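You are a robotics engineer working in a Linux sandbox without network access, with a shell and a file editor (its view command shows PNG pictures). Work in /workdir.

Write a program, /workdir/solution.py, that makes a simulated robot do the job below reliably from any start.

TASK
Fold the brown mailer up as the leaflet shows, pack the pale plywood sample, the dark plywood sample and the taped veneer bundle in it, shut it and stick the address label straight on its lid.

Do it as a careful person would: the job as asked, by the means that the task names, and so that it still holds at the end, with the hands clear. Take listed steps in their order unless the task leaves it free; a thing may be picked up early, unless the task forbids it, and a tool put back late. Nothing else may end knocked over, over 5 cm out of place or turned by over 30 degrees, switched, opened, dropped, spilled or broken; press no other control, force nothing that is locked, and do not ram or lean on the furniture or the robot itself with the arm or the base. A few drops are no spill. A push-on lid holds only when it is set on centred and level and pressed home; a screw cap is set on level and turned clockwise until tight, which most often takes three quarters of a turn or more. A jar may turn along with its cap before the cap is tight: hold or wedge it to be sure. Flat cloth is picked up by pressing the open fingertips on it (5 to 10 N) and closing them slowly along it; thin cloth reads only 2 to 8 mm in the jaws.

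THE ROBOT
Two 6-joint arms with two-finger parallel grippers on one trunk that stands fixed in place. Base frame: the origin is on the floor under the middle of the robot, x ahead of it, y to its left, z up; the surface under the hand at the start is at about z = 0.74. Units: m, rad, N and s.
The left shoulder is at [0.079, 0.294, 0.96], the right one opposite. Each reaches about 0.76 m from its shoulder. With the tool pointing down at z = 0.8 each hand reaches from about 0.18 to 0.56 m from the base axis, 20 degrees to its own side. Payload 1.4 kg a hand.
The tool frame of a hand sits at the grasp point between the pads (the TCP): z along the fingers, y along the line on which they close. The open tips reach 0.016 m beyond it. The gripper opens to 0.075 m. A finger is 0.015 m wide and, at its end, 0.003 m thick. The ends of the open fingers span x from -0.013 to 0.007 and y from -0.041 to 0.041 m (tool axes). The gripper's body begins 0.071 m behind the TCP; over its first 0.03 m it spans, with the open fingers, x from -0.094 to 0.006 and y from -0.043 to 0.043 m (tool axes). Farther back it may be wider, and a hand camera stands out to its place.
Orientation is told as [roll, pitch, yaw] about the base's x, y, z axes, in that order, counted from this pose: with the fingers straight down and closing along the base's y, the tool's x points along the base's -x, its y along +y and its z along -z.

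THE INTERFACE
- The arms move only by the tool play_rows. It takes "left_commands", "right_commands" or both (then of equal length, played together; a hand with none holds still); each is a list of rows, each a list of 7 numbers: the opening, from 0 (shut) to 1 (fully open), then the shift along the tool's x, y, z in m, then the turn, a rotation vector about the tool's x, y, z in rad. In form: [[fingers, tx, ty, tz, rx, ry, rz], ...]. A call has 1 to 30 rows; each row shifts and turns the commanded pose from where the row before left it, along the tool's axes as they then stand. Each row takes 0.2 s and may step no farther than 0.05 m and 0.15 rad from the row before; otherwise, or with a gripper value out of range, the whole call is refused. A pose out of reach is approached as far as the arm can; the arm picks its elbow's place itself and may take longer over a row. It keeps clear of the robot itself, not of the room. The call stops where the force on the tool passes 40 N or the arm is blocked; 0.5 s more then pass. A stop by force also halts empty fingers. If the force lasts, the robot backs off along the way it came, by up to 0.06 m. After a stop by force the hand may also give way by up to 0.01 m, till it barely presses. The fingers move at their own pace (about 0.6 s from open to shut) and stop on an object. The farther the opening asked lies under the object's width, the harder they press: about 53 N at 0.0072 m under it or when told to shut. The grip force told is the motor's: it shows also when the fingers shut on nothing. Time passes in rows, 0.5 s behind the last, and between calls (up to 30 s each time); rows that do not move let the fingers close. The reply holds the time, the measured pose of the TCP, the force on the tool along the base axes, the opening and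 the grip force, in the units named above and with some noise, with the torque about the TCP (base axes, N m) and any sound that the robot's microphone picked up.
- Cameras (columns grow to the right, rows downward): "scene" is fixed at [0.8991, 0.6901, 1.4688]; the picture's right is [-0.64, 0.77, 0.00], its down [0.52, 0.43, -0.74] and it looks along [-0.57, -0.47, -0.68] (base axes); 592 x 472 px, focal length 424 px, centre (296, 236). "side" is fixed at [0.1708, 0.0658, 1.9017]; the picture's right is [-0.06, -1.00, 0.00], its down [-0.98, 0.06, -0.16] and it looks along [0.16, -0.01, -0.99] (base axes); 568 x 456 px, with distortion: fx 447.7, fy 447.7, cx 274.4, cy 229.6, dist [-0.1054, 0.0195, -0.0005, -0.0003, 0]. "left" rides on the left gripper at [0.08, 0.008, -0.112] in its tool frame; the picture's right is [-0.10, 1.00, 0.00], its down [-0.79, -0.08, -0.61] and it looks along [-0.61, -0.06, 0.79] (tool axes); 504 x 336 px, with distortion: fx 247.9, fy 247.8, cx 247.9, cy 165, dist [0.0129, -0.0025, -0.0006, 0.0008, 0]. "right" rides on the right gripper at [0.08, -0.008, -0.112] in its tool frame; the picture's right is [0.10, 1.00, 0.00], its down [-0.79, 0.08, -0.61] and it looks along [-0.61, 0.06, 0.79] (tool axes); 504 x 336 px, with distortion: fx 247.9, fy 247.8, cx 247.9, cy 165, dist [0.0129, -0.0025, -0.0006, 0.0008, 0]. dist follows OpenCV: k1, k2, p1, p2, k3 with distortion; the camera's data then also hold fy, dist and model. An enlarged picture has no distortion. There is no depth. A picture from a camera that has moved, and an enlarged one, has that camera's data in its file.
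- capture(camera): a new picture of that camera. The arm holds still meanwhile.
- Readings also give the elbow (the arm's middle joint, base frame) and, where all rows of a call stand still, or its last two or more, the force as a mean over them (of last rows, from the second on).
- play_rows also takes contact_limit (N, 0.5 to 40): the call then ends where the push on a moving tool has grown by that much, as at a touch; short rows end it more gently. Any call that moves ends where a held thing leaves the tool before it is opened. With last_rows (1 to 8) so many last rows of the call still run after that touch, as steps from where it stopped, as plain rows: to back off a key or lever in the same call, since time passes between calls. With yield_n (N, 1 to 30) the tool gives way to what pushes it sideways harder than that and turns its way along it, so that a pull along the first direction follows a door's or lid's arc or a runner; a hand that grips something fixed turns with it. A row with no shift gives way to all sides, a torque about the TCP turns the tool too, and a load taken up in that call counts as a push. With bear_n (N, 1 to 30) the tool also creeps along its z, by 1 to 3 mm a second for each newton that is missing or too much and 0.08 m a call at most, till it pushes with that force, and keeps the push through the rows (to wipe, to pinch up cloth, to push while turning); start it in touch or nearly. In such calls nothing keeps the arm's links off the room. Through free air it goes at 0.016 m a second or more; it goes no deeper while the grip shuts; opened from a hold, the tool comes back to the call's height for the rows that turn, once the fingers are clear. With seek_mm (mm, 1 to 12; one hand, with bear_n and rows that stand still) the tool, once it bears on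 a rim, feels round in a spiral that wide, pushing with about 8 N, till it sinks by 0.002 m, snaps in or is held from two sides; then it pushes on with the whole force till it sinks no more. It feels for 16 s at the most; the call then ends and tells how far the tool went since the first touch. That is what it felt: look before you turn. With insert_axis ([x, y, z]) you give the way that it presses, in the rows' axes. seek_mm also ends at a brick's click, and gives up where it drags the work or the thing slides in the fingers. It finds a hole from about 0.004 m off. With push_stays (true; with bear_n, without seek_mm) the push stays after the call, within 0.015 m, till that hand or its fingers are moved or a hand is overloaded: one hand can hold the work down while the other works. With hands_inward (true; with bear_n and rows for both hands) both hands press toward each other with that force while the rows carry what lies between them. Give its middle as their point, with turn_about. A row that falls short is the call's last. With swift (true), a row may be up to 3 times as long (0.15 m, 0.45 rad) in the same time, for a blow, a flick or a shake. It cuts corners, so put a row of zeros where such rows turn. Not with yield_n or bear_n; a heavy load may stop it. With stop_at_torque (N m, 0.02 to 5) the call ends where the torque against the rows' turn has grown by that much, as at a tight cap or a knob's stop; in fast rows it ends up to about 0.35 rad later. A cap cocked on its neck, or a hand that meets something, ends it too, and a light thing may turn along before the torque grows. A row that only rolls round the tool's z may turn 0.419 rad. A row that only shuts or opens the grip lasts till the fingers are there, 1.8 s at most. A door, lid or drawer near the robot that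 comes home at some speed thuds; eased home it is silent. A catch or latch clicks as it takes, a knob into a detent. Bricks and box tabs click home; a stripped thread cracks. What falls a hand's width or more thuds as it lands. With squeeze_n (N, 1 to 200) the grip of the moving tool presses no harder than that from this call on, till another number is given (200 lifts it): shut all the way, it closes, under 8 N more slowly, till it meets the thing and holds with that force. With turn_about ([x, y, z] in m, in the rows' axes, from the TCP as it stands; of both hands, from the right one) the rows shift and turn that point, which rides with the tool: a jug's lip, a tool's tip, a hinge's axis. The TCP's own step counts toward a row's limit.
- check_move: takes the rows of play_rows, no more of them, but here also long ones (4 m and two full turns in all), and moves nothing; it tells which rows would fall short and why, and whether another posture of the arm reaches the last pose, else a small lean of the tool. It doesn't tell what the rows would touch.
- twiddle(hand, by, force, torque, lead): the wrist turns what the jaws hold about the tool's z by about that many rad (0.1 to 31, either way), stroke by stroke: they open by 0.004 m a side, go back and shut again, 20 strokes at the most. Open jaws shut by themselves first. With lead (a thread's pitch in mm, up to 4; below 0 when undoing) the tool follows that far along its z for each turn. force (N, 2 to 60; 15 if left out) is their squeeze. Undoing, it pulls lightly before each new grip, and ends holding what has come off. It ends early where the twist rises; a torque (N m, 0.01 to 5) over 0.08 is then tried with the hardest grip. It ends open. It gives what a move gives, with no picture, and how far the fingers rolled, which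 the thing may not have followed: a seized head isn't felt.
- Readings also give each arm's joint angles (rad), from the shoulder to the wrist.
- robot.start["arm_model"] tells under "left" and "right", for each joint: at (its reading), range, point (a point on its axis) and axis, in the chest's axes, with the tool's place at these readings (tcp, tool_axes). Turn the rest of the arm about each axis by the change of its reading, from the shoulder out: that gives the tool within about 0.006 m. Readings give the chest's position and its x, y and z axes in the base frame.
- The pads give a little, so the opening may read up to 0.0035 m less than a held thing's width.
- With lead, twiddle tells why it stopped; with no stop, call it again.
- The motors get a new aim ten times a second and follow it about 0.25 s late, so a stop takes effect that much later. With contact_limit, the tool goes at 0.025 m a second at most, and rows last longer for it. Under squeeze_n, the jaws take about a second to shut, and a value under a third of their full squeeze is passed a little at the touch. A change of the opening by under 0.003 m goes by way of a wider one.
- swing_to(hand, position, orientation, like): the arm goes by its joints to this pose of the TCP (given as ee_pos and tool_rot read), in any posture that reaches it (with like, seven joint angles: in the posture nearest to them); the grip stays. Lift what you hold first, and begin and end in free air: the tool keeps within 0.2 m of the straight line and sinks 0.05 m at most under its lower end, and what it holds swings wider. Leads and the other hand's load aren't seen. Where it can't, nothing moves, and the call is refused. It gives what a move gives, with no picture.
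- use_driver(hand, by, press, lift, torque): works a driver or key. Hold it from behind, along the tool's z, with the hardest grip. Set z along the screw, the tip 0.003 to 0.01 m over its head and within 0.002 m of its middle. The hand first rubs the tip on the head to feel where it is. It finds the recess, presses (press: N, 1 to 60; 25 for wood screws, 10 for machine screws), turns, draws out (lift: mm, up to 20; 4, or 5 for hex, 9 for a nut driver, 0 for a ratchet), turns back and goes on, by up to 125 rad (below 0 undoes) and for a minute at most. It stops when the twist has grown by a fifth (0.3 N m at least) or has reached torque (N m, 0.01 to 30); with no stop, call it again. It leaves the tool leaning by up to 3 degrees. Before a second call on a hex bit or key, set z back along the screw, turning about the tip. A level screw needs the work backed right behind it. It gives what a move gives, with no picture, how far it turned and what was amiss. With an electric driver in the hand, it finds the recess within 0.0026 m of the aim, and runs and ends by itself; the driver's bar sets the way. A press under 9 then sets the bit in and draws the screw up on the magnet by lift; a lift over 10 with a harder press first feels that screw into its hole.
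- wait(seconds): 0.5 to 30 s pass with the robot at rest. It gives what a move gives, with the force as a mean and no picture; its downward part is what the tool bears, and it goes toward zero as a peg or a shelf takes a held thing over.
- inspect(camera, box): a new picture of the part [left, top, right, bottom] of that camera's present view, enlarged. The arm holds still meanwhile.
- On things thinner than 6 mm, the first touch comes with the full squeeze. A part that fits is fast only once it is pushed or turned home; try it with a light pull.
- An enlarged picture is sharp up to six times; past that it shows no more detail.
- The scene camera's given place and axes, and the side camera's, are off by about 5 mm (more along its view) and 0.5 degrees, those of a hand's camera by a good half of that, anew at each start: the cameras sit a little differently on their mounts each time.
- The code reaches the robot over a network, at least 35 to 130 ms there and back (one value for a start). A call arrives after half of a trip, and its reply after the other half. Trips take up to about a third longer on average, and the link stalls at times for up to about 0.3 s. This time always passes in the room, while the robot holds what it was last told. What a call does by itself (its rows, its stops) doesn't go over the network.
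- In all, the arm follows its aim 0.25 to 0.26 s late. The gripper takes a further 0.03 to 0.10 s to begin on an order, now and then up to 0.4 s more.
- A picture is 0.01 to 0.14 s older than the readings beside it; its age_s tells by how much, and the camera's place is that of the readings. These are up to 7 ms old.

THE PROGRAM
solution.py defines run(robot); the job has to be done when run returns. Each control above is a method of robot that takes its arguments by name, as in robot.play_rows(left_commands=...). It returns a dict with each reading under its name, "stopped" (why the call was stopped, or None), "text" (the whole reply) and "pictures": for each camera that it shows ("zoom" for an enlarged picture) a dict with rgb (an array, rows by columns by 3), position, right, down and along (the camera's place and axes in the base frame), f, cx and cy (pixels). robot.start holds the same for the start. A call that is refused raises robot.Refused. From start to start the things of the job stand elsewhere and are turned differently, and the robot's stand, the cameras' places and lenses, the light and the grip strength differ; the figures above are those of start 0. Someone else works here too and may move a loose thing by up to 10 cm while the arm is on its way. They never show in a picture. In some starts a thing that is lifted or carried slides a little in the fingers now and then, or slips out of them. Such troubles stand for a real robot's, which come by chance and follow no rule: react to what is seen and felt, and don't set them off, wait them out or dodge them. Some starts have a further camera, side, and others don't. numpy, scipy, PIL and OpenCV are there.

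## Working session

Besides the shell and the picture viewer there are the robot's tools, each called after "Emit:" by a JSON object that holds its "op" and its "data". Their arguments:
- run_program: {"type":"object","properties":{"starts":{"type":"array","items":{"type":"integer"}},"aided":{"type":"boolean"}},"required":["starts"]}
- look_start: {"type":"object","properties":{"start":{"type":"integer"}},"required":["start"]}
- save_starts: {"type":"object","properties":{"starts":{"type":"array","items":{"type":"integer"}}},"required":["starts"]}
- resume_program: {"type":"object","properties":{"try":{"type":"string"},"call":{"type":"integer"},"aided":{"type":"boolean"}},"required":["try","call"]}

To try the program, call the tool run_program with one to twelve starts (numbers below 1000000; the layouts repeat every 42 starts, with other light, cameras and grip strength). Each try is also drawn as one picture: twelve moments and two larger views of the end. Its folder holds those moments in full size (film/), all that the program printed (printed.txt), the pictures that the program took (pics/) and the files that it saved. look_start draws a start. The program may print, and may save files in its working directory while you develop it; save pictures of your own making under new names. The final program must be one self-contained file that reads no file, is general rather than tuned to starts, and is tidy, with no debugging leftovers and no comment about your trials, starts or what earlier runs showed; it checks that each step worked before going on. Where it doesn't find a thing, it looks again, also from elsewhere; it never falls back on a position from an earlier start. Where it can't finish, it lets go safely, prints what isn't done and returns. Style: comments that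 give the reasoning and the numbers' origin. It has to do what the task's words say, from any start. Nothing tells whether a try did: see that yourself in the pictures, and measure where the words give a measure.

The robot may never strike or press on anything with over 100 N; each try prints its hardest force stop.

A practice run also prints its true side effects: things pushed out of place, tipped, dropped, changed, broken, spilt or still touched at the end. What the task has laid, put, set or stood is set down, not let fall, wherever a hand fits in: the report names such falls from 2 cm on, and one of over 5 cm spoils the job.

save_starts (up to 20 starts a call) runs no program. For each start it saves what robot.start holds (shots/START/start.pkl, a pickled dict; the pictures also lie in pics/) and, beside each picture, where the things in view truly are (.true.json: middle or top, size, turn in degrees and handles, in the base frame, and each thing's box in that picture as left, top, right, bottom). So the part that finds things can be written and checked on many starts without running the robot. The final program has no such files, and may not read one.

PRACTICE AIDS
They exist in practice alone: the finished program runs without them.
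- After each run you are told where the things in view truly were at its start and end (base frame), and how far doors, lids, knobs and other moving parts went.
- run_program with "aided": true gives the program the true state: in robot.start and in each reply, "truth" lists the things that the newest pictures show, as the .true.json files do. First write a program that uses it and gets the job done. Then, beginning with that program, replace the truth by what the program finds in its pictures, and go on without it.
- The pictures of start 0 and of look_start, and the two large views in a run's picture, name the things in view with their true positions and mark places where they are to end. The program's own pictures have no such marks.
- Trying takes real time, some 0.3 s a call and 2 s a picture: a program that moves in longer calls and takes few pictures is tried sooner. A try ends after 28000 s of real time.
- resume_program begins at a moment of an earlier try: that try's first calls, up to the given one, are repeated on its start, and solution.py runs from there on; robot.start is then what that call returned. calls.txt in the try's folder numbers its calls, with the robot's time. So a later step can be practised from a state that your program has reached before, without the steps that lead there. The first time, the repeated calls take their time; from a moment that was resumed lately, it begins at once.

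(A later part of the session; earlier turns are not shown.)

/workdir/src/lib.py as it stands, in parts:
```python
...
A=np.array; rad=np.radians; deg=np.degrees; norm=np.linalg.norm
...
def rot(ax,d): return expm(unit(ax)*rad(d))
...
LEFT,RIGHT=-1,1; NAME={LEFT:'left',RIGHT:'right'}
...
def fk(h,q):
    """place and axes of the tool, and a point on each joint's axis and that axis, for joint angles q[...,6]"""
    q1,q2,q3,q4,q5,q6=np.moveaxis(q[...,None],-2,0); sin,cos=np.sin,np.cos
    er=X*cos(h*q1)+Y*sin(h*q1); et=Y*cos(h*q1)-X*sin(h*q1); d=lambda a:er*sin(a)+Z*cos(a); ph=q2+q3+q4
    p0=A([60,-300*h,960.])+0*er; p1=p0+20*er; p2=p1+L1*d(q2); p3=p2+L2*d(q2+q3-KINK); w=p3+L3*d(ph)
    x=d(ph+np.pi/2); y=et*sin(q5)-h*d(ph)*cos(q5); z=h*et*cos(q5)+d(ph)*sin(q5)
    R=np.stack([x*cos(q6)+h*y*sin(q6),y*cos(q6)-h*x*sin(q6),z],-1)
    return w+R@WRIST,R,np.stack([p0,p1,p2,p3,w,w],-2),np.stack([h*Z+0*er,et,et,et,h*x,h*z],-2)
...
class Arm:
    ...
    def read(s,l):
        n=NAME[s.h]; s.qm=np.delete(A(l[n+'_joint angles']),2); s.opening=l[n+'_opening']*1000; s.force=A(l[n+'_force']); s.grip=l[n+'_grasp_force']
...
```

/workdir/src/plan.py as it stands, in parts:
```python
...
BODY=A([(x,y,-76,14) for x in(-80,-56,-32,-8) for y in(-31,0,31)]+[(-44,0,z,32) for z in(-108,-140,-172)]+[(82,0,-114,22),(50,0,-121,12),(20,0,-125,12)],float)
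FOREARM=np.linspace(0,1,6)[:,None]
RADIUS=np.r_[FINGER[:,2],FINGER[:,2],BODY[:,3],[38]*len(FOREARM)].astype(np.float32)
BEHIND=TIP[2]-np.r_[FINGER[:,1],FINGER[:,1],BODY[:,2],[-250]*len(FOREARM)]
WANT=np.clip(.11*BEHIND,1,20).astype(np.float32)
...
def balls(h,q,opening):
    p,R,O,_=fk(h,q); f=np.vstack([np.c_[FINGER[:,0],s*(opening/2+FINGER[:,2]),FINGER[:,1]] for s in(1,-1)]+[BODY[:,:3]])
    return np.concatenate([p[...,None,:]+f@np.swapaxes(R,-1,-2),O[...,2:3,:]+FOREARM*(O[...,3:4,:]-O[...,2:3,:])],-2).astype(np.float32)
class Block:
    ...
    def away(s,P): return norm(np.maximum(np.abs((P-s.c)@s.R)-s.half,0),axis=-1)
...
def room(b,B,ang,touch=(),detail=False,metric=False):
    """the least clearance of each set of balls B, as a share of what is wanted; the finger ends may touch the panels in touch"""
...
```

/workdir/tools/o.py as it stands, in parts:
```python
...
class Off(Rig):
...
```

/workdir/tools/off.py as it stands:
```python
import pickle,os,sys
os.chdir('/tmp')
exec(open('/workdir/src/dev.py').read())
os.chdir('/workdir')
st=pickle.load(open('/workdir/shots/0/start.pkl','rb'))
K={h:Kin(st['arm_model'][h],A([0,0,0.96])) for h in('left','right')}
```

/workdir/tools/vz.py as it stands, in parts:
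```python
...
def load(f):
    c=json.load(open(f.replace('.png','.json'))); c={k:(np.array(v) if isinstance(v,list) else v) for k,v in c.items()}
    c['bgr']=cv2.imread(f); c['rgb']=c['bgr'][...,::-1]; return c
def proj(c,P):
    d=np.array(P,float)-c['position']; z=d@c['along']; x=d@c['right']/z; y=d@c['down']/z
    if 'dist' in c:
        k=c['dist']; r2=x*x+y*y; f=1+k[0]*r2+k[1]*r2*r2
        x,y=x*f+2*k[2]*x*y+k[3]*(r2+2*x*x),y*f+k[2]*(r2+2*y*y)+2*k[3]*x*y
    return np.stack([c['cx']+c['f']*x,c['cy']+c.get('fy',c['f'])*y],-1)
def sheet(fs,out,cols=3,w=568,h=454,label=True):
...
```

View /workdir/runs/056_start37/film.png

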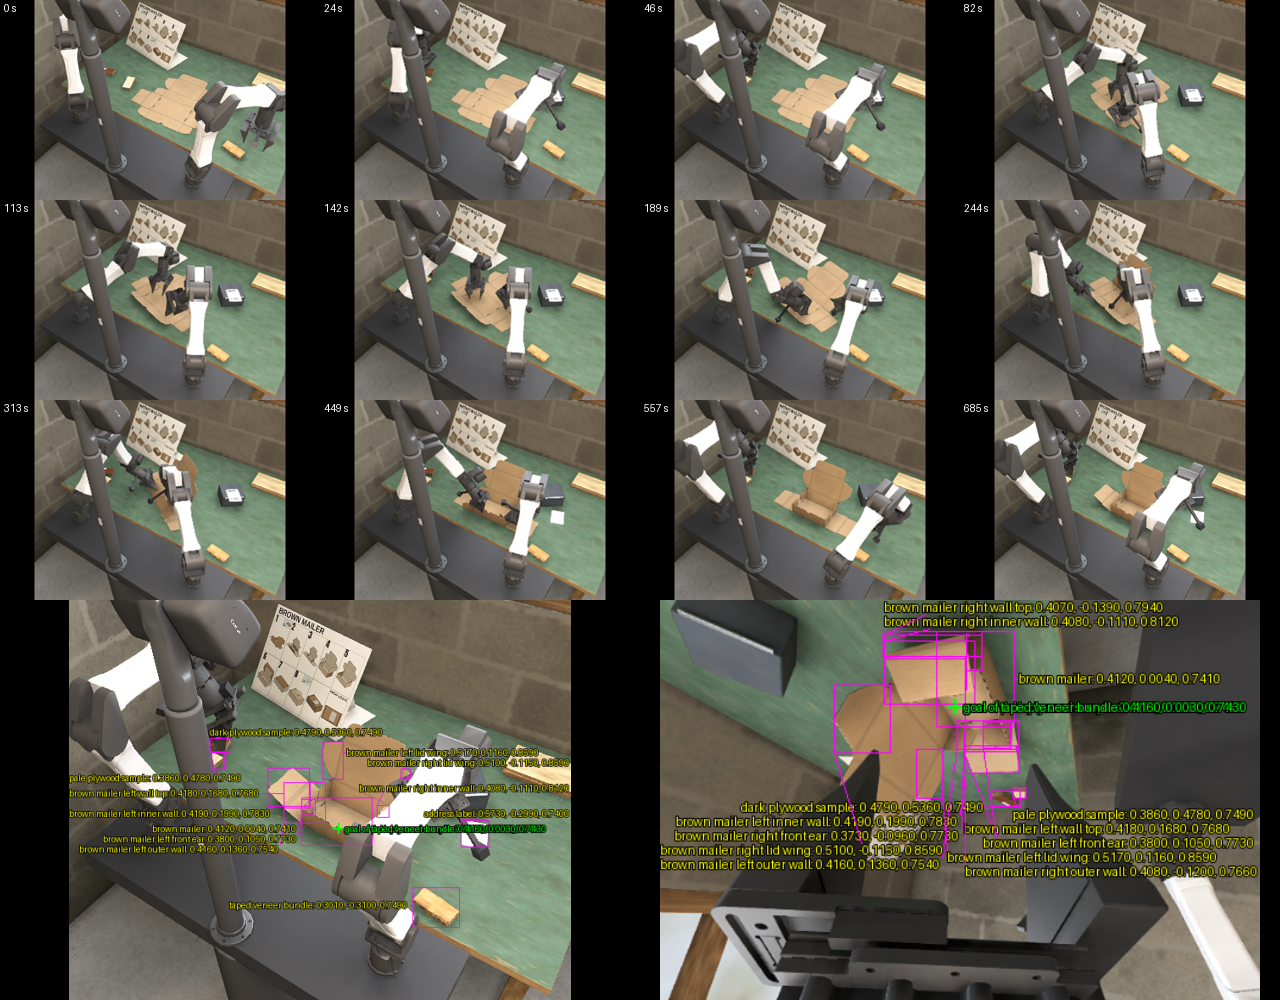

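```bash
cd /workdir; sed -n '116,134p' runs/056_start37/log.txt | cut -c1-200; echo; sed -n '73,136p' runs/056_start79/log.txt | cut -c1-150; for s in 33 41 75; do grep -E "^(RETRY|plan fw|plan bw|EAR|haul|carry [0-9]*\.[0-9] [LR]|   !!)" runs/056_start$s/log.txt | cut -c1-130; grep -E "^ANG" runs/056_start$s/log.txt | head -8|cut -c1-100; done
```

```text
top 332.2 L[-49 -23 30] d[-4 -5 1] F[-1 -11 15] R[63 24 9] d[-3 2 4] F[3 0 20] o56 box[-2 3 1]-2/0 
out 334.7 L[-45 -77 58] d[-2 -1 5] F[0 1 -1] fw=88 lfe=-11 rfe=-13
ANG 346.7 {'rfe': -13, 'lfe': -11, 'fw': 88, 'bw': 69}
carry 0.0 -1 [ 30.  -63.3  43. ] [ 0.  0. -1.]
held 354.1 L[30 -65 39] d[0 -2 -4] F[0 0 0] o2 R[410 50 290] d[-1 -1 2] F[0 0 0] o75 box[0 -1 1]0/0 
carry 357.7 L[176 -20 41] d[1 -2 -2] F[-2 -4 1] o2 box[113 13 3]37/1 
up 360.0 L[175 -22 90] d[-1 -1 -2] F[0 0 -1] o27 box[113 13 1]37/0 
ANG 363.3 {'rfe': -13, 'lfe': -11, 'fw': 86, 'bw': 68}
   no pose left 1
plan rbe 4.5 right 150 hold [-32.  -63.4  37.9] [ 0.2  0.1 -1. ] 0
grab 372.9 L[-32 -65 35] d[0 -1 -3] F[0 0 2] o2 box[0 0 1]0/0 
handle 374.3 L[-30 -64 36] d[0 1 -2] F[0 -1 12] o2 box[0 0 2]0/0 
   !! stopped in row 5 (right hand): the force on the tool passed its limit at 40 N (the readings are from after the stop); the commanded pose is now the measured one
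anchor 376.9 [0. 0. 0. 0. 0. 0.] [0.  0.  0.  0.  0.1 0. ] 
anchor 377.6 [0. 0. 0. 0. 0. 0.] [ 0.  -0.1  0.1 -0.2  0.   0. ] 
in 377.6 R[154 93 25] d[0 0 0] F[1 3 -1] box[0 1 2]0/0 bw=67
   q [-2. 65. 78. 20. 31. 25.]
in 380.0 R[150 96 12] d[-1 3 3] F[0 -2 2] 
in 380.9 R[149 77 12] d[-1 -1 -3] F[1 3 -2] rbe=4

   !! the left forearm leant on something, up to 7 N
out 222.2 R[78 85 52] d[0 -1 1] F[4 -5 2] bw=120 l=3
ANG 234.9 {'fw': 29, 'bw': 72}
plan fw 18.9 right 45 hold [-66.   22.    4.5] [ 0.   0.4 -0.9] 56
hold 247.6 L[-67 22 5] d[-1 0 1] F[1 -1 18] o56 box[0 0 1]0/0 bw=72 l=1
in 249.0 R[47 -141 7] d[2 -2 -1] F[1 0 2] 
in 251.7 R[43 -114 15] d[-3 4 3] F[3 0 1] 
in 252.9 R[41 -111 25] d[-3 0 -1] F[-1 -1 0] fw=37
fw35r54x0 253.9 R[40 -101 37] d[-5 2 5] F[-1 -3 -2] fw=50
fw52r53x-1 255.1 R[41 -87 45] d[-5 1 4] F[1 -4 -1] fw=64
fw67r51x-2 256.1 R[42 -80 44] d[-3 -4 -2] F[1 -5 -1] box[0 2 1]1/0 fw=68
fw73r47x-2 257.0 R[50 -67 42] d[5 4 -6] F[0 -3 -2] box[2 13 2]6/0 fw=64
fw89r41x-3 258.0 R[52 -58 35] d[7 0 -10] F[1 -3 -1] box[3 18 2]8/0 bw=70
fw104r34x-3 259.0 R[54 -47 27] d[9 3 -10] F[3 -4 0] box[3 22 1]11/0 
fw129r29x-3 260.1 R[59 -37 8] d[14 2 -18] F[3 -4 3] box[3 26 1]13/0 fw=62
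top 270.8 L[-66 27 6] d[0 5 1] F[0 1 15] o56 R[59 -37 8] d[14 2 -18] F[3 -4 3] 
out 273.2 R[51 -73 47] d[5 1 -8] F[-1 0 -1] box[3 27 1]13/0 fw=45
ANG 283.5 {'fw': 36, 'bw': 69}
plan fw 17.1 right 45 hold [-66.   22.    4.5] [ 0.   0.4 -0.9] 56
hold 297.3 L[-65 23 5] d[1 1 1] F[0 -1 15] o56 box[0 0 1]0/0 fw=36
in 298.9 R[46 -138 9] d[1 0 1] F[1 -1 2] 
in 299.9 R[44 -121 16] d[0 0 0] F[0 0 -2] 
in 301.1 R[44 -108 29] d[-1 -3 -1] F[1 -2 0] fw=41
fw40r54x0 301.9 R[45 -99 37] d[0 0 2] F[0 -2 -4] fw=52
fw53r52x-1 302.9 R[45 -89 42] d[0 -2 0] F[1 -3 -2] fw=62
fw63r49x-1 303.9 R[50 -79 40] d[5 0 -5] F[1 -4 -1] box[1 5 2]3/0 fw=64
fw73r42x-1 304.8 R[57 -65 41] d[12 7 -4] F[2 -5 -2] box[3 15 2]8/0 
fw92r40x-2 305.8 R[57 -56 32] d[12 1 -12] F[2 -4 0] box[3 21 2]11/0 fw=58
fw110r31x-3 306.8 R[57 -48 21] d[12 0 -12] F[1 -3 1] box[2 23 1]12/0 
   !! stopped in row 2 (right hand): the force on the tool passed its limit at 40 N (the readings are from after the stop); the commanded pose is now 
anchor 308.8 [0. 0. 0. 0. 0. 0.] [0.  0.  0.  0.  0.1 0. ] 
anchor 309.6 [0. 0. 0. 0. 0. 0.] [0.1 0.  0.  0.3 0.  0. ] 
fw136r24x-3 309.6 R[59 -46 6] d[0 -1 -1] F[1 -1 0] box[3 37 3]17/1 bw=66 fw=37
   q [ 45.  52. 115. -40.  81. -78.]
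fw136r24x-3 312.5 R[58 -43 4] d[12 -3 -16] F[3 -3 3] box[3 37 1]18/0 
top 323.2 L[-65 28 6] d[2 6 2] F[0 1 13] o56 R[58 -43 4] d[12 -3 -16] F[3 -3 3] box[2 37 1]18/0 
out 325.9 R[46 -78 52] d[1 -1 -3] F[-1 1 -1] box[2 38 1]18/0 
ANG 336.6 {'fw': 36, 'bw': 66}
plan fw 15.2 right 45 hold [-44.   22.    4.5] [ 0.   0.2 -1. ] 56
hold 351.1 L[-44 24 4] d[0 2 0] F[1 1 19] o56 box[0 0 1]0/0 
in 352.6 R[45 -138 7] d[0 0 -1] F[1 -1 2] 
in 353.6 R[43 -121 12] d[0 -1 -3] F[0 -1 -2] 
in 354.8 R[43 -105 29] d[-2 -3 -4] F[0 -2 1] 
fw38r51x0 355.6 R[43 -100 32] d[-2 -2 -4] F[-1 -2 -2] fw=45
fw45r49x1 356.4 R[44 -93 39] d[-1 1 0] F[-1 -2 -5] fw=56
fw56r49x0 357.4 R[44 -84 43] d[-1 0 0] F[0 -5 -3] box[0 1 1]0/0 fw=68
fw68r47x0 358.5 R[48 -77 39] d[3 -2 -7] F[0 -4 -2] fw=74
fw74r41x1 359.3 R[48 -66 48] d[3 4 3] F[1 -6 3] box[0 1 1]1/0 fw=90
fw90r47x0 360.3 R[47 -54 49] d[2 2 0] F[1 -6 3] fw=101
fw104r48x-1 361.3 R[47 -44 46] d[2 1 -1] F[-1 -4 3] fw=114
fw116r48x-1 362.4 R[47 -34 41] d[2 0 -3] F[-1 -4 5] fw=128
fw130r48x-2 363.4 R[43 -26 39] d[-2 -1 1] F[1 -6 6] fw=137 lfe=-3 rfe=-3
fw138r51x-2 364.4 R[38 -23 36] d[-7 -5 5] F[1 -7 7] fw=140 lfe=-11 rfe=-11
fw142r52x-1 365.2 R[37 -22 34] d[-8 -5 5] F[2 -8 9] fw=143 lfe=-16 rfe=-16
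fw145r51x1 366.0 R[36 -22 34] d[-9 -5 5] F[0 -8 11] lfe=-19 rfe=-19
   !! stopped in row 1 (right hand): the arm was blocked; the commanded pose is now the measured one
anchor 368.1 [0. 0. 0. 0. 0. 0.] [ 0.   0.  -0.1  0.1  0.   0. ] 
anchor 369.0 [0. 0. 0. 0. 0. 0.] [0.1 0.  0.  0.9 0.1 0.2] 
fw145r52x2 369.0 R[32 -22 41] d[0 -1 -4] F[-1 0 0] box[-1 24 1]4/0 fw=113 lfe=-5 rfe=-5
   q [ 37.  65. 103. -58.  65. -96.]
fw145r52x2 371.8 R[50 -26 5] d[6 -8 -24] F[-2 -1 5] box[-2 46 1]9/0 fw=80
top 382.6 L[-44 27 5] d[1 4 1] F[0 1 18] o56 R[50 -26 5] d[6 -8 -24] F[-2 -1 5] 
out 385.0 R[48 -76 50] d[1 -1 -4] F[-1 2 -2] 
ANG 397.3 {'lfe': -5, 'fw': 80, 'rfe': -5, 'bw': 65}
EAR 0 54.0
haul 45.3 R[121 39 8] d[1 -3 -1] F[-1 3 -1] o54 box[-9 -18 3]-3/1 bw=7
EAR 0 43.1
EAR 1 54.300000000000004
   !! stopped in row 1 (left hand): the force on the tool passed its limit at 40 N (the readings are from after the stop); the com
EAR 0 53.6
plan bw 13.3 right 80 hold [ 66.  -44.    4.5] [ 0.   0.7 -0.7] 56
plan fw 18.9 left -45 hold [66.  22.   4.5] [ 0.   0.4 -0.9] 56
carry 311.2 L[68 -53 43] d[-2 1 0] F[-2 -3 0] o3 box[14 -6 2]23/1 bw=70
RETRY no plan
ANG 8.1 {}
ANG 51.3 {}
ANG 121.7 {'fw': 26}
ANG 177.3 {'fw': 26, 'bw': 27}
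ANG 232.8 {'fw': 26, 'bw': 72}
ANG 301.3 {'fw': 87, 'lfe': -8, 'rfe': -11, 'bw': 71}
ANG 317.4 {'fw': 85, 'lfe': -8, 'rfe': -11, 'bw': 69}
ANG 362.8 {'fw': 87, 'lfe': -8, 'rfe': -11, 'bw': 66, 'rbe': 86}
EAR 0 54.4
haul 84.7 R[49 -127 15] d[-4 7 7] F[0 2 0] o54 box[-36 -14 7]-27/3 fw=4 row=-2
EAR 0 54.4
EAR 0 54.0
plan bw 12.7 right 80 hold [ 66.  -44.    4.5] [ 0.   0.7 -0.7] 56
   !! the right forearm leant on something, up to 28 N | stopped in row 4 (right hand): the arm was blocked (hand on something out
   !! the right forearm leant on something, up to 15 N
   !! the right forearm leant on something, up to 13 N
plan bw 13.4 right 80 hold [ 66.  -44.    4.5] [ 0.   0.7 -0.7] 56
plan fw 22.1 left -45 hold [66.  22.   4.5] [ 0.   0.4 -0.9] 56
plan fw 16.9 left -45 hold [66.  22.   4.5] [ 0.   0.4 -0.9] 56
carry 422.9 L[96 -56 44] d[-1 0 2] F[-1 0 -1] o3 box[44 -9 3]21/1 
RETRY no plan
ANG 7.7 {}
ANG 91.0 {}
ANG 143.4 {'fw': 25}
ANG 197.0 {'fw': 25, 'bw': 26}
ANG 250.6 {'fw': 25, 'bw': 27}
ANG 306.6 {'fw': 25, 'bw': 73}
ANG 359.3 {'fw': 39, 'bw': 70}
ANG 413.0 {'lfe': -13, 'fw': 88, 'rfe': -13, 'bw': 70}
   !! stopped in row 4 (right hand): the held thing left the tool; the commanded pose is now the measured one
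EAR 0 42.3
EAR 1 54.1
haul 61.5 R[122 40 7] d[2 -2 -2] F[-2 3 -1] o54 box[-9 -18 3]-3/1 bw=6
   !! stopped in row 4 (right hand): the held thing left the tool; the commanded pose is now the measured one
EAR 0 43.2
EAR 1 43.1
EAR 2 43.1
EAR 3 43.0
EAR 4 53.900000000000006
EAR 0 54.199999999999996
plan bw 13.3 right 80 hold [ 66.  -44.    4.5] [ 0.   0.7 -0.7] 56
plan fw 18.5 left -45 hold [66.  22.   4.5] [ 0.   0.4 -0.9] 56
plan fw 17.5 left -45 hold [66.  22.   4.5] [ 0.   0.4 -0.9] 56
carry 409.6 L[65 -49 43] d[-2 2 0] F[-2 -5 0] o2 box[7 -9 2]30/1 
RETRY no plan
ANG 7.7 {}
ANG 68.1 {}
ANG 171.7 {'fw': 26}
ANG 224.1 {'fw': 26, 'bw': 27}
ANG 277.3 {'fw': 26, 'bw': 72}
ANG 344.0 {'fw': 45, 'bw': 69}
ANG 399.6 {'lfe': -12, 'fw': 87, 'rfe': -12, 'bw': 68}
ANG 415.7 {'lfe': -12, 'fw': 86, 'rfe': -12, 'bw': 68}
```

```bash
cd /workdir; export OMP_NUM_THREADS=1; grep -n -B7 -A3 "forearm" runs/056_start41/log.txt | cut -c1-330 | head -34; cat > /tmp/t1.py <<'E'
exec(open('/workdir/tools/o.py').read())
def recs(run):
    f=open(f'/workdir/runs/{run}/rec.pkl','rb')
    while 1:
        try: yield pickle.load(f)
        except Exception: return
def at(run,t0,t1,h):
  for tag,st,l in recs(run):
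    if t0<=l['t']<=t1:
        b=Off(st['box'],**st['ang']); t=st['th']['address label'] 
        t=[s for _,s,_ in [next(recs(run))]][0]['th']['address label']; c=A(t['centre'])*1000
        b.blocks={'feeder':Block([*(c+38*rot(Z,t['yaw'])@Y)[:2],777],t['yaw'],[60,59,38]),'label':Block(c,t['yaw'],[33,45,1])}
        cal=st[h]['cal']; q=np.delete(A(l[NAME[h]+'_joint angles']),2); B=balls(h,q+cal[:6],0)+cal[25:28].astype(np.float32)
        print(l['t'],tag,deg(q).round(),{n:(round(float((k.away(B)-RADIUS).min())),int((k.away(B)-RADIUS).argmin())) for n,k in b.blocks.items()},'table',(B[:,2]-RADIUS-TABLE)[-6:].round(),B[-1].round(),B[-7].round(),B[-10].round(),room(b,B,b.ang,(),1))
print(len(RADIUS)); at('056_start37',374,381,RIGHT)
at('056_start41',205,225,RIGHT)
E
python3 /tmp/t1.py
```

```text
58-   no pose left 4
59-   no pose right 4
60-plan bw 12.7 right 80 hold [ 66.  -44.    4.5] [ 0.   0.7 -0.7] 56
61-hold 208.9 L[68 -41 8] d[2 3 3] F[-1 -1 12] o56 box[1 0 1]0/0 
62-in 210.1 R[165 148 29] d[-2 -1 2] F[0 -2 2] 
63-in 211.3 R[123 142 17] d[-2 0 2] F[1 0 0] 
64-in 212.4 R[99 127 26] d[1 1 -1] F[3 -1 0] box[-1 -1 1]1/0 bw=30 rlw=3
65:   !! the right forearm leant on something, up to 28 N | stopped in row 4 (right hand): the arm was blocked (hand on something outside); the commanded pose is now the measured one
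66-anchor 214.7 [0. 0. 0. 0. 0. 0.] [-0.1 -0.1  0.   0.4  0.   0. ] 
67-anchor 215.4 [0. 0. 0. 0. 0. 0.] [ 0.   0.   0.2 -0.7  0.   0.2] 
68-in 215.4 R[84 112 43] d[0 1 -1] F[0 1 -1] box[-8 -12 7]3/4 bw=34
69-   q [ 2. 72. 63. 37. 19. 14.]
70:   !! the right forearm leant on something, up to 15 N
71-in 218.2 R[87 107 65] d[6 10 20] F[3 -7 1] box[-11 -16 9]6/7 bw=39
72:   !! the right forearm leant on something, up to 13 N
73-bw59r78x0 219.4 R[83 74 58] d[3 -18 -10] F[1 3 -3] box[-15 -23 2]9/0 bw=48 rlw=10
74-bw83r58x-3 220.7 R[86 53 46] d[6 -10 -10] F[1 4 -2] box[-15 -23 1]9/0 bw=44 rlw=6
75-bw108r46x-3 221.9 R[85 34 39] d[5 -8 -7] F[0 5 0] box[-15 -24 1]10/0 l=3 rbe=-4 rlw=8
60
374.3 handle [-3. 60. 77. 28. 33. 24.] {'feeder': (23, 17), 'label': (0, 35)} table [315. 287. 258. 230. 202. 173.] [ 501. -326.  951.] [ 470. -276.  862.] [ 523. -332.  884.] {'label': (0.0, 70)}
377.6 in [-2. 65. 78. 20. 31. 25.] {'feeder': (11, 17), 'label': (3, 37)} table [297. 265. 233. 201. 169. 137.] [ 496. -318.  915.] [ 468. -268.  826.] [ 521. -324.  848.] {'label': (0.3, 91)}
378.8  [-2. 65. 78. 20. 31. 25.] {'feeder': (11, 17), 'label': (2, 38)} table [297. 265. 233. 201. 168. 136.] [ 496. -319.  914.] [ 468. -269.  826.] [ 521. -325.  848.] {'label': (0.2, 91)}
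380.0 in [-1. 66. 77. 20. 33. 27.] {'feeder': (5, 17), 'label': (-5, 38)} table [291. 259. 226. 194. 162. 129.] [ 498. -311.  907.] [ 471. -261.  818.] [ 523. -316.  841.] {'feeder': (0.7, 70), 'label': (-0.5, 91)}
380.9 in [-1. 63. 84. 16. 34. 27.] {'feeder': (20, 17), 'label': (9, 38)} table [304. 270. 235. 200. 165. 130.] [ 480. -310.  908.] [ 452. -259.  819.] [ 505. -315.  841.] {'label': (0.9, 91), 'rbe': (-0.0, 19)}
205.6  [-12.  45. 103.  11.  32.  21.] {'feeder': (88, 17), 'label': (67, 35)} table [368. 333. 297. 261. 226. 190.] [ 441. -385.  968.] [ 422. -330.  878.] [ 464. -394.  902.] {}
206.6  [-12.  45. 103.  11.  32.  21.] {'feeder': (88, 17), 'label': (67, 35)} table [368. 333. 297. 261. 226. 190.] [ 441. -385.  968.] [ 422. -330.  878.] [ 464. -394.  902.] {}
207.5  [-12.  45. 103.  11.  32.  21.] {'feeder': (88, 17), 'label': (67, 35)} table [368. 333. 297. 261. 226. 190.] [ 441. -385.  968.] [ 422. -330.  878.] [ 464. -394.  902.] {}
208.9 hold [-12.  45. 103.  11.  32.  21.] {'feeder': (88, 17), 'label': (67, 35)} table [368. 333. 297. 261. 226. 190.] [ 441. -385.  968.] [ 422. -330.  878.] [ 464. -394.  902.] {}
210.1 in [-8. 54. 99. -0. 34. 29.] {'feeder': (51, 17), 'label': (40, 37)} table [336. 298. 259. 221. 182. 143.] [ 458. -357.  921.] [ 446. -302.  835.] [ 488. -365.  858.] {}
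211.3 in [-2. 57. 98. -9. 37. 37.] {'feeder': (45, 37), 'label': (51, 37)} table [326. 286. 247. 207. 168. 128.] [ 462. -319.  906.] [ 458. -261.  824.] [ 500. -324.  847.] {}
212.4 in [ -1.  62.  97. -23.  25.  44.] {'feeder': (52, 36), 'label': (64, 49)} table [305. 263. 221. 179. 137.  95.] [ 458. -307.  873.] [ 460. -249.  807.] [ 507. -312.  821.] {'table': (0.7, 91), 'rlw': (-0.3, 56)}
215.4 in [ 2. 72. 63. 37. 19. 14.] {'feeder': (37, 49), 'label': (26, 50)} table [262. 236. 209. 182. 156. 129.] [ 549. -285.  907.] [ 494. -242.  830.] [ 557. -290.  835.] {'l': (-2.7, 9), 'rlw': (-1.9, 19)}
216.8  [ 2. 72. 63. 37. 20. 14.] {'feeder': (38, 49), 'label': (26, 50)} table [262. 235. 209. 182. 155. 128.] [ 549. -285.  906.] [ 494. -242.  829.] [ 557. -290.  835.] {'bw': (-1.4, 9), 'l': (-0.9, 9), 'rbe': (0.5, 19), 'rlw': (-1.5, 70)}
218.2 in [ 3. 79. 44. 65. 19.  3.] {'feeder': (35, 50), 'label': (29, 50)} table [232. 215. 198. 181. 164. 147.] [ 579. -279.  925.] [ 502. -241.  854.] [ 568. -284.  854.] {'l': (0.8, 29), 'rlw': (-1.5, 29)}
219.4 bw59r78x0 [ 6. 69. 62. 53. 26. 13.] {'feeder': (61, 50), 'label': (61, 50)} table [273. 249. 226. 202. 178. 154.] [ 551. -255.  932.] [ 478. -217.  862.] [ 545. -260.  861.] {'l': (0.1, 42), 'rlw': (-1.6, 56)}
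220.7 bw83r58x-3 [ 7. 61. 79. 36. 30. 20.] {'feeder': (89, 50), 'label': (88, 50)} table [309. 279. 249. 219. 189. 158.] [ 513. -246.  936.] [ 451. -205.  860.] [ 517. -250.  865.] {'l': (0.0, 91), 'rbe': (-0.1, 56), 'rlw': (-1.3, 123)}
221.9 bw108r46x-3 [ 9. 58. 87. 29. 30. 23.] {'feeder': (104, 50), 'label': (103, 50)} table [319. 285. 252. 218. 184. 151.] [ 492. -239.  929.] [ 434. -197.  852.] [ 499. -242.  858.] {'l': (-0.1, 91), 'rbe': (-1.0, 70), 'rlw': (-1.3, 91)}
```

```bash
cd /workdir; export OMP_NUM_THREADS=1; ls runs/056_start41/film runs/056_start41/pics | head -40; cat > /tmp/t2.py <<'E'
exec(open('/workdir/tools/o.py').read())
sys.path.insert(0,'/workdir/tools'); import vz
out=[]
for N in map(int,sys.argv[1:]):
    st=pickle.load(open(f'/workdir/shots/{N}/start.pkl','rb'))
    for cam in('scene','side'):
        if cam not in st['pictures']: continue
        c=dict(st['pictures'][cam]); c={k:(A(v) if isinstance(v,list) else v) for k,v in c.items()}; S=3; im=cv2.resize(c['rgb'][...,::-1].copy(),None,fx=S,fy=S,interpolation=cv2.INTER_CUBIC); us=[]
        for h in NAME:
            q=np.delete(A(st[NAME[h]+'_joint angles']),2); B=balls(h,q,75)/1000; uv=vz.proj(c,B); z=(B-c['position'])@c['along']
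            for u,r,d in list(zip(uv,RADIUS,z))[48:]: cv2.circle(im,tuple((u*S).astype(int)),int(r/1000*c['f']/d*S),(0,255,255),1)
            if h==RIGHT: m=(uv[50]*S).astype(int)
        x0,y0=max(0,m[0]-260),max(0,m[1]-240); out.append(im[y0:y0+480,x0:x0+520])
vz.sheet(out,'/workdir/view/s.png',3,480,440)
E
python3 /tmp/t2.py 0 3 8 12
```

```text
runs/056_start41/film:
00_0s.png
01_25s.png
02_60s.png
03_82s.png
04_107s.png
05_155s.png
06_206s.png
07_313s.png
08_400s.png
09_495s.png
10_690s.png
11_752s.png

runs/056_start41/pics:
000_left.json
000_left.png
000_right.json
000_right.png
000_scene.json
000_scene.png
000_side.json
000_side.png
005_zoom.json
005_zoom.png
006_zoom.json
006_zoom.png
007_left.json
007_left.png
008_zoom.json
008_zoom.png
009_right.json
009_right.png
010_zoom.json
010_zoom.png
024_zoom.json
024_zoom.png
038_zoom.json
038_zoom.png
053_zoom.json
```

View /workdir/view/s.png

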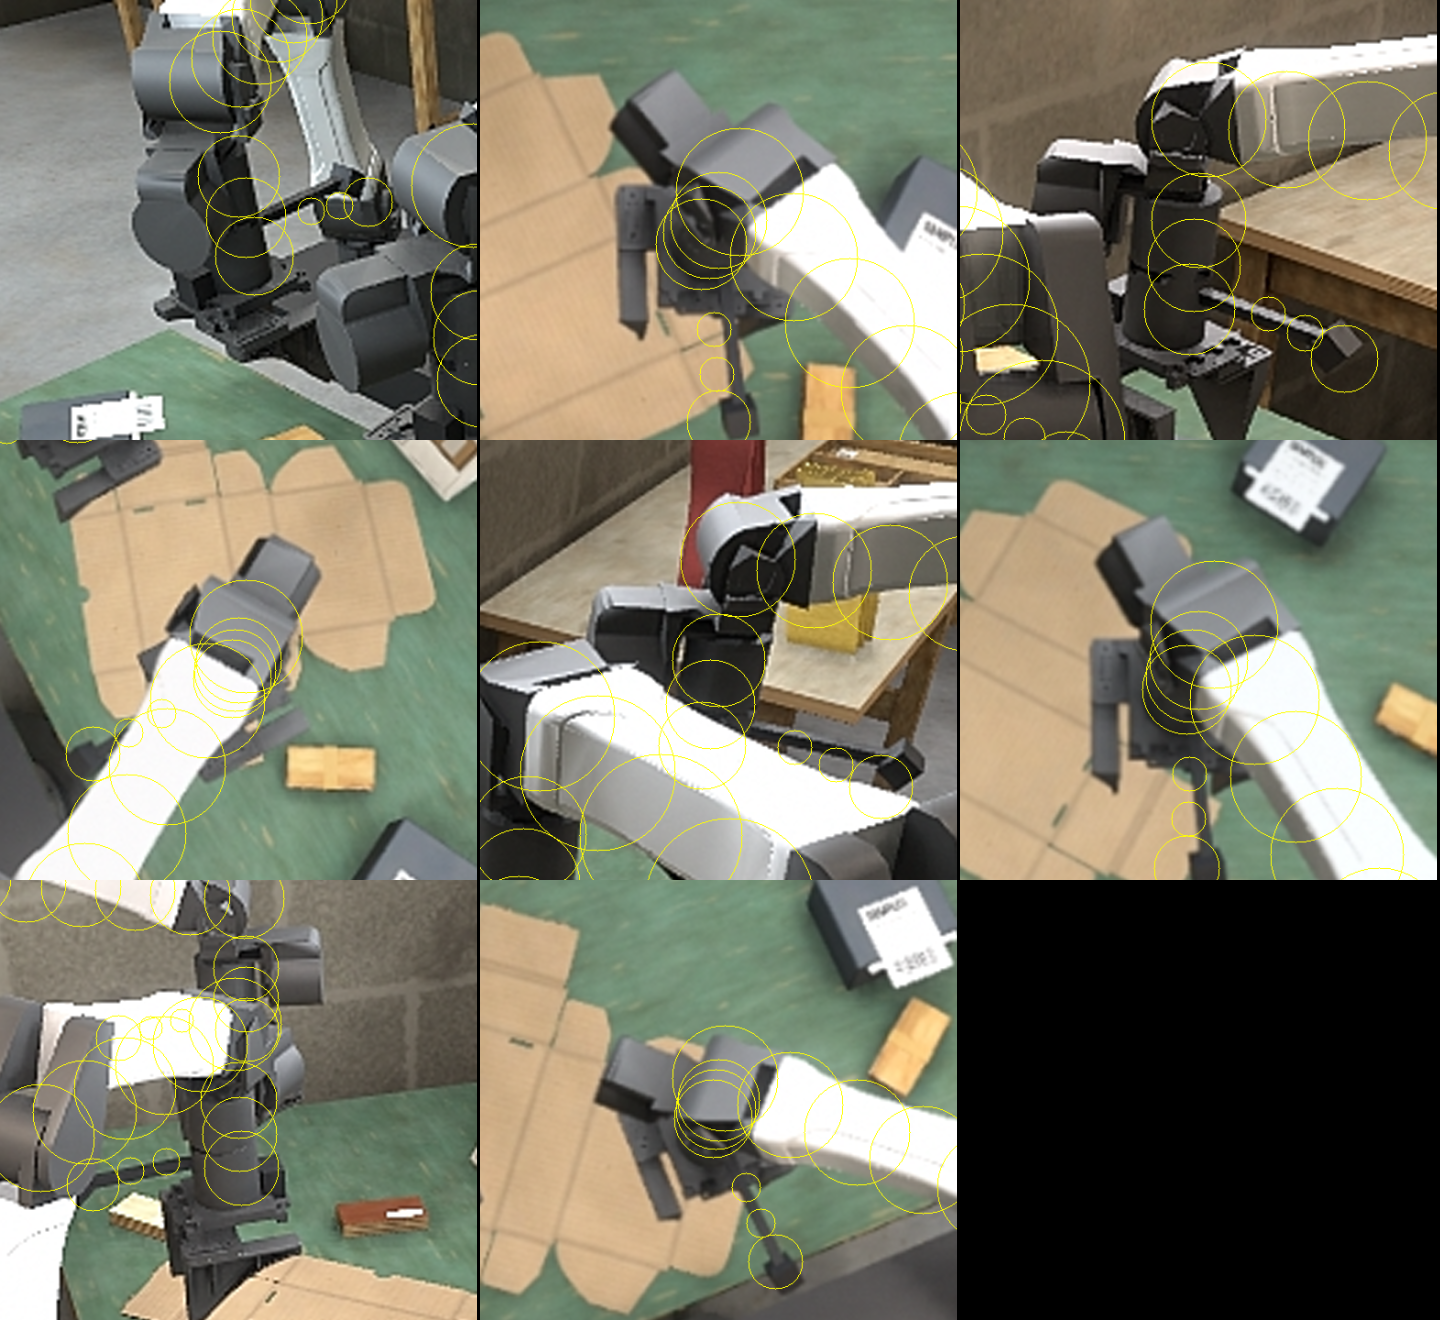

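```bash
cd /workdir; export OMP_NUM_THREADS=1; python3 - <<'E'
import re
s=open('src/plan.py').read()
s=s.replace("FOREARM=np.linspace(0,1,6)[:,None]\n","FOREARM=np.linspace(0,1,6)[:,None]; MOTOR=A([[45],[72]])\n")
s=s.replace("[38]*len(FOREARM)].astype","[35]*len(MOTOR),[38]*len(FOREARM)].astype")
s=s.replace("BODY[:,2],[-250]*len(FOREARM)]","BODY[:,2],[-180]*len(MOTOR),[-250]*len(FOREARM)]")
s=s.replace("p,R,O,_=fk(h,q); f=np.vstack","p,R,O,W=fk(h,q); f=np.vstack")
s=s.replace("np.swapaxes(R,-1,-2),O[...,2:3,:]+FOREARM","np.swapaxes(R,-1,-2),O[...,4:5,:]-h*MOTOR*W[...,4:5,:],O[...,2:3,:]+FOREARM")
open('src/plan.py','w').write(s)
E
python3 /tmp/t1.py | cut -c1-110; python3 /tmp/t2.py 0 3 8 12; grep -n "BULK\|BEHIND" src/vis.py | head
```

```text
62
374.3 handle [-3. 60. 77. 28. 33. 24.] {'feeder': (23, 17), 'label': (0, 35)} table [315. 287. 258. 230. 202. 
377.6 in [-2. 65. 78. 20. 31. 25.] {'feeder': (11, 17), 'label': (3, 37)} table [297. 265. 233. 201. 169. 137.
378.8  [-2. 65. 78. 20. 31. 25.] {'feeder': (11, 17), 'label': (2, 38)} table [297. 265. 233. 201. 168. 136.] 
380.0 in [-1. 66. 77. 20. 33. 27.] {'feeder': (5, 17), 'label': (-5, 38)} table [291. 259. 226. 194. 162. 129.
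380.9 in [-1. 63. 84. 16. 34. 27.] {'feeder': (20, 17), 'label': (9, 38)} table [304. 270. 235. 200. 165. 130.
205.6  [-12.  45. 103.  11.  32.  21.] {'feeder': (88, 17), 'label': (67, 35)} table [368. 333. 297. 261. 226.
206.6  [-12.  45. 103.  11.  32.  21.] {'feeder': (88, 17), 'label': (67, 35)} table [368. 333. 297. 261. 226.
207.5  [-12.  45. 103.  11.  32.  21.] {'feeder': (88, 17), 'label': (67, 35)} table [368. 333. 297. 261. 226.
208.9 hold [-12.  45. 103.  11.  32.  21.] {'feeder': (88, 17), 'label': (67, 35)} table [368. 333. 297. 261. 
210.1 in [-8. 54. 99. -0. 34. 29.] {'feeder': (51, 17), 'label': (40, 37)} table [336. 298. 259. 221. 182. 143
211.3 in [-2. 57. 98. -9. 37. 37.] {'feeder': (45, 37), 'label': (47, 55)} table [326. 286. 247. 207. 168. 128
212.4 in [ -1.  62.  97. -23.  25.  44.] {'feeder': (52, 55), 'label': (36, 55)} table [305. 263. 221. 179. 13
215.4 in [ 2. 72. 63. 37. 19. 14.] {'feeder': (-8, 55), 'label': (-1, 55)} table [262. 236. 209. 182. 156. 129
216.8  [ 2. 72. 63. 37. 20. 14.] {'feeder': (-9, 55), 'label': (-1, 55)} table [262. 235. 209. 182. 155. 128.]
218.2 in [ 3. 79. 44. 65. 19.  3.] {'feeder': (-9, 55), 'label': (0, 55)} table [232. 215. 198. 181. 164. 147.
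219.4 bw59r78x0 [ 6. 69. 62. 53. 26. 13.] {'feeder': (14, 55), 'label': (34, 55)} table [273. 249. 226. 202. 1
220.7 bw83r58x-3 [ 7. 61. 79. 36. 30. 20.] {'feeder': (40, 55), 'label': (57, 55)} table [309. 279. 249. 219. 
221.9 bw108r46x-3 [ 9. 58. 87. 29. 30. 23.] {'feeder': (53, 55), 'label': (68, 55)} table [319. 285. 252. 218.
```

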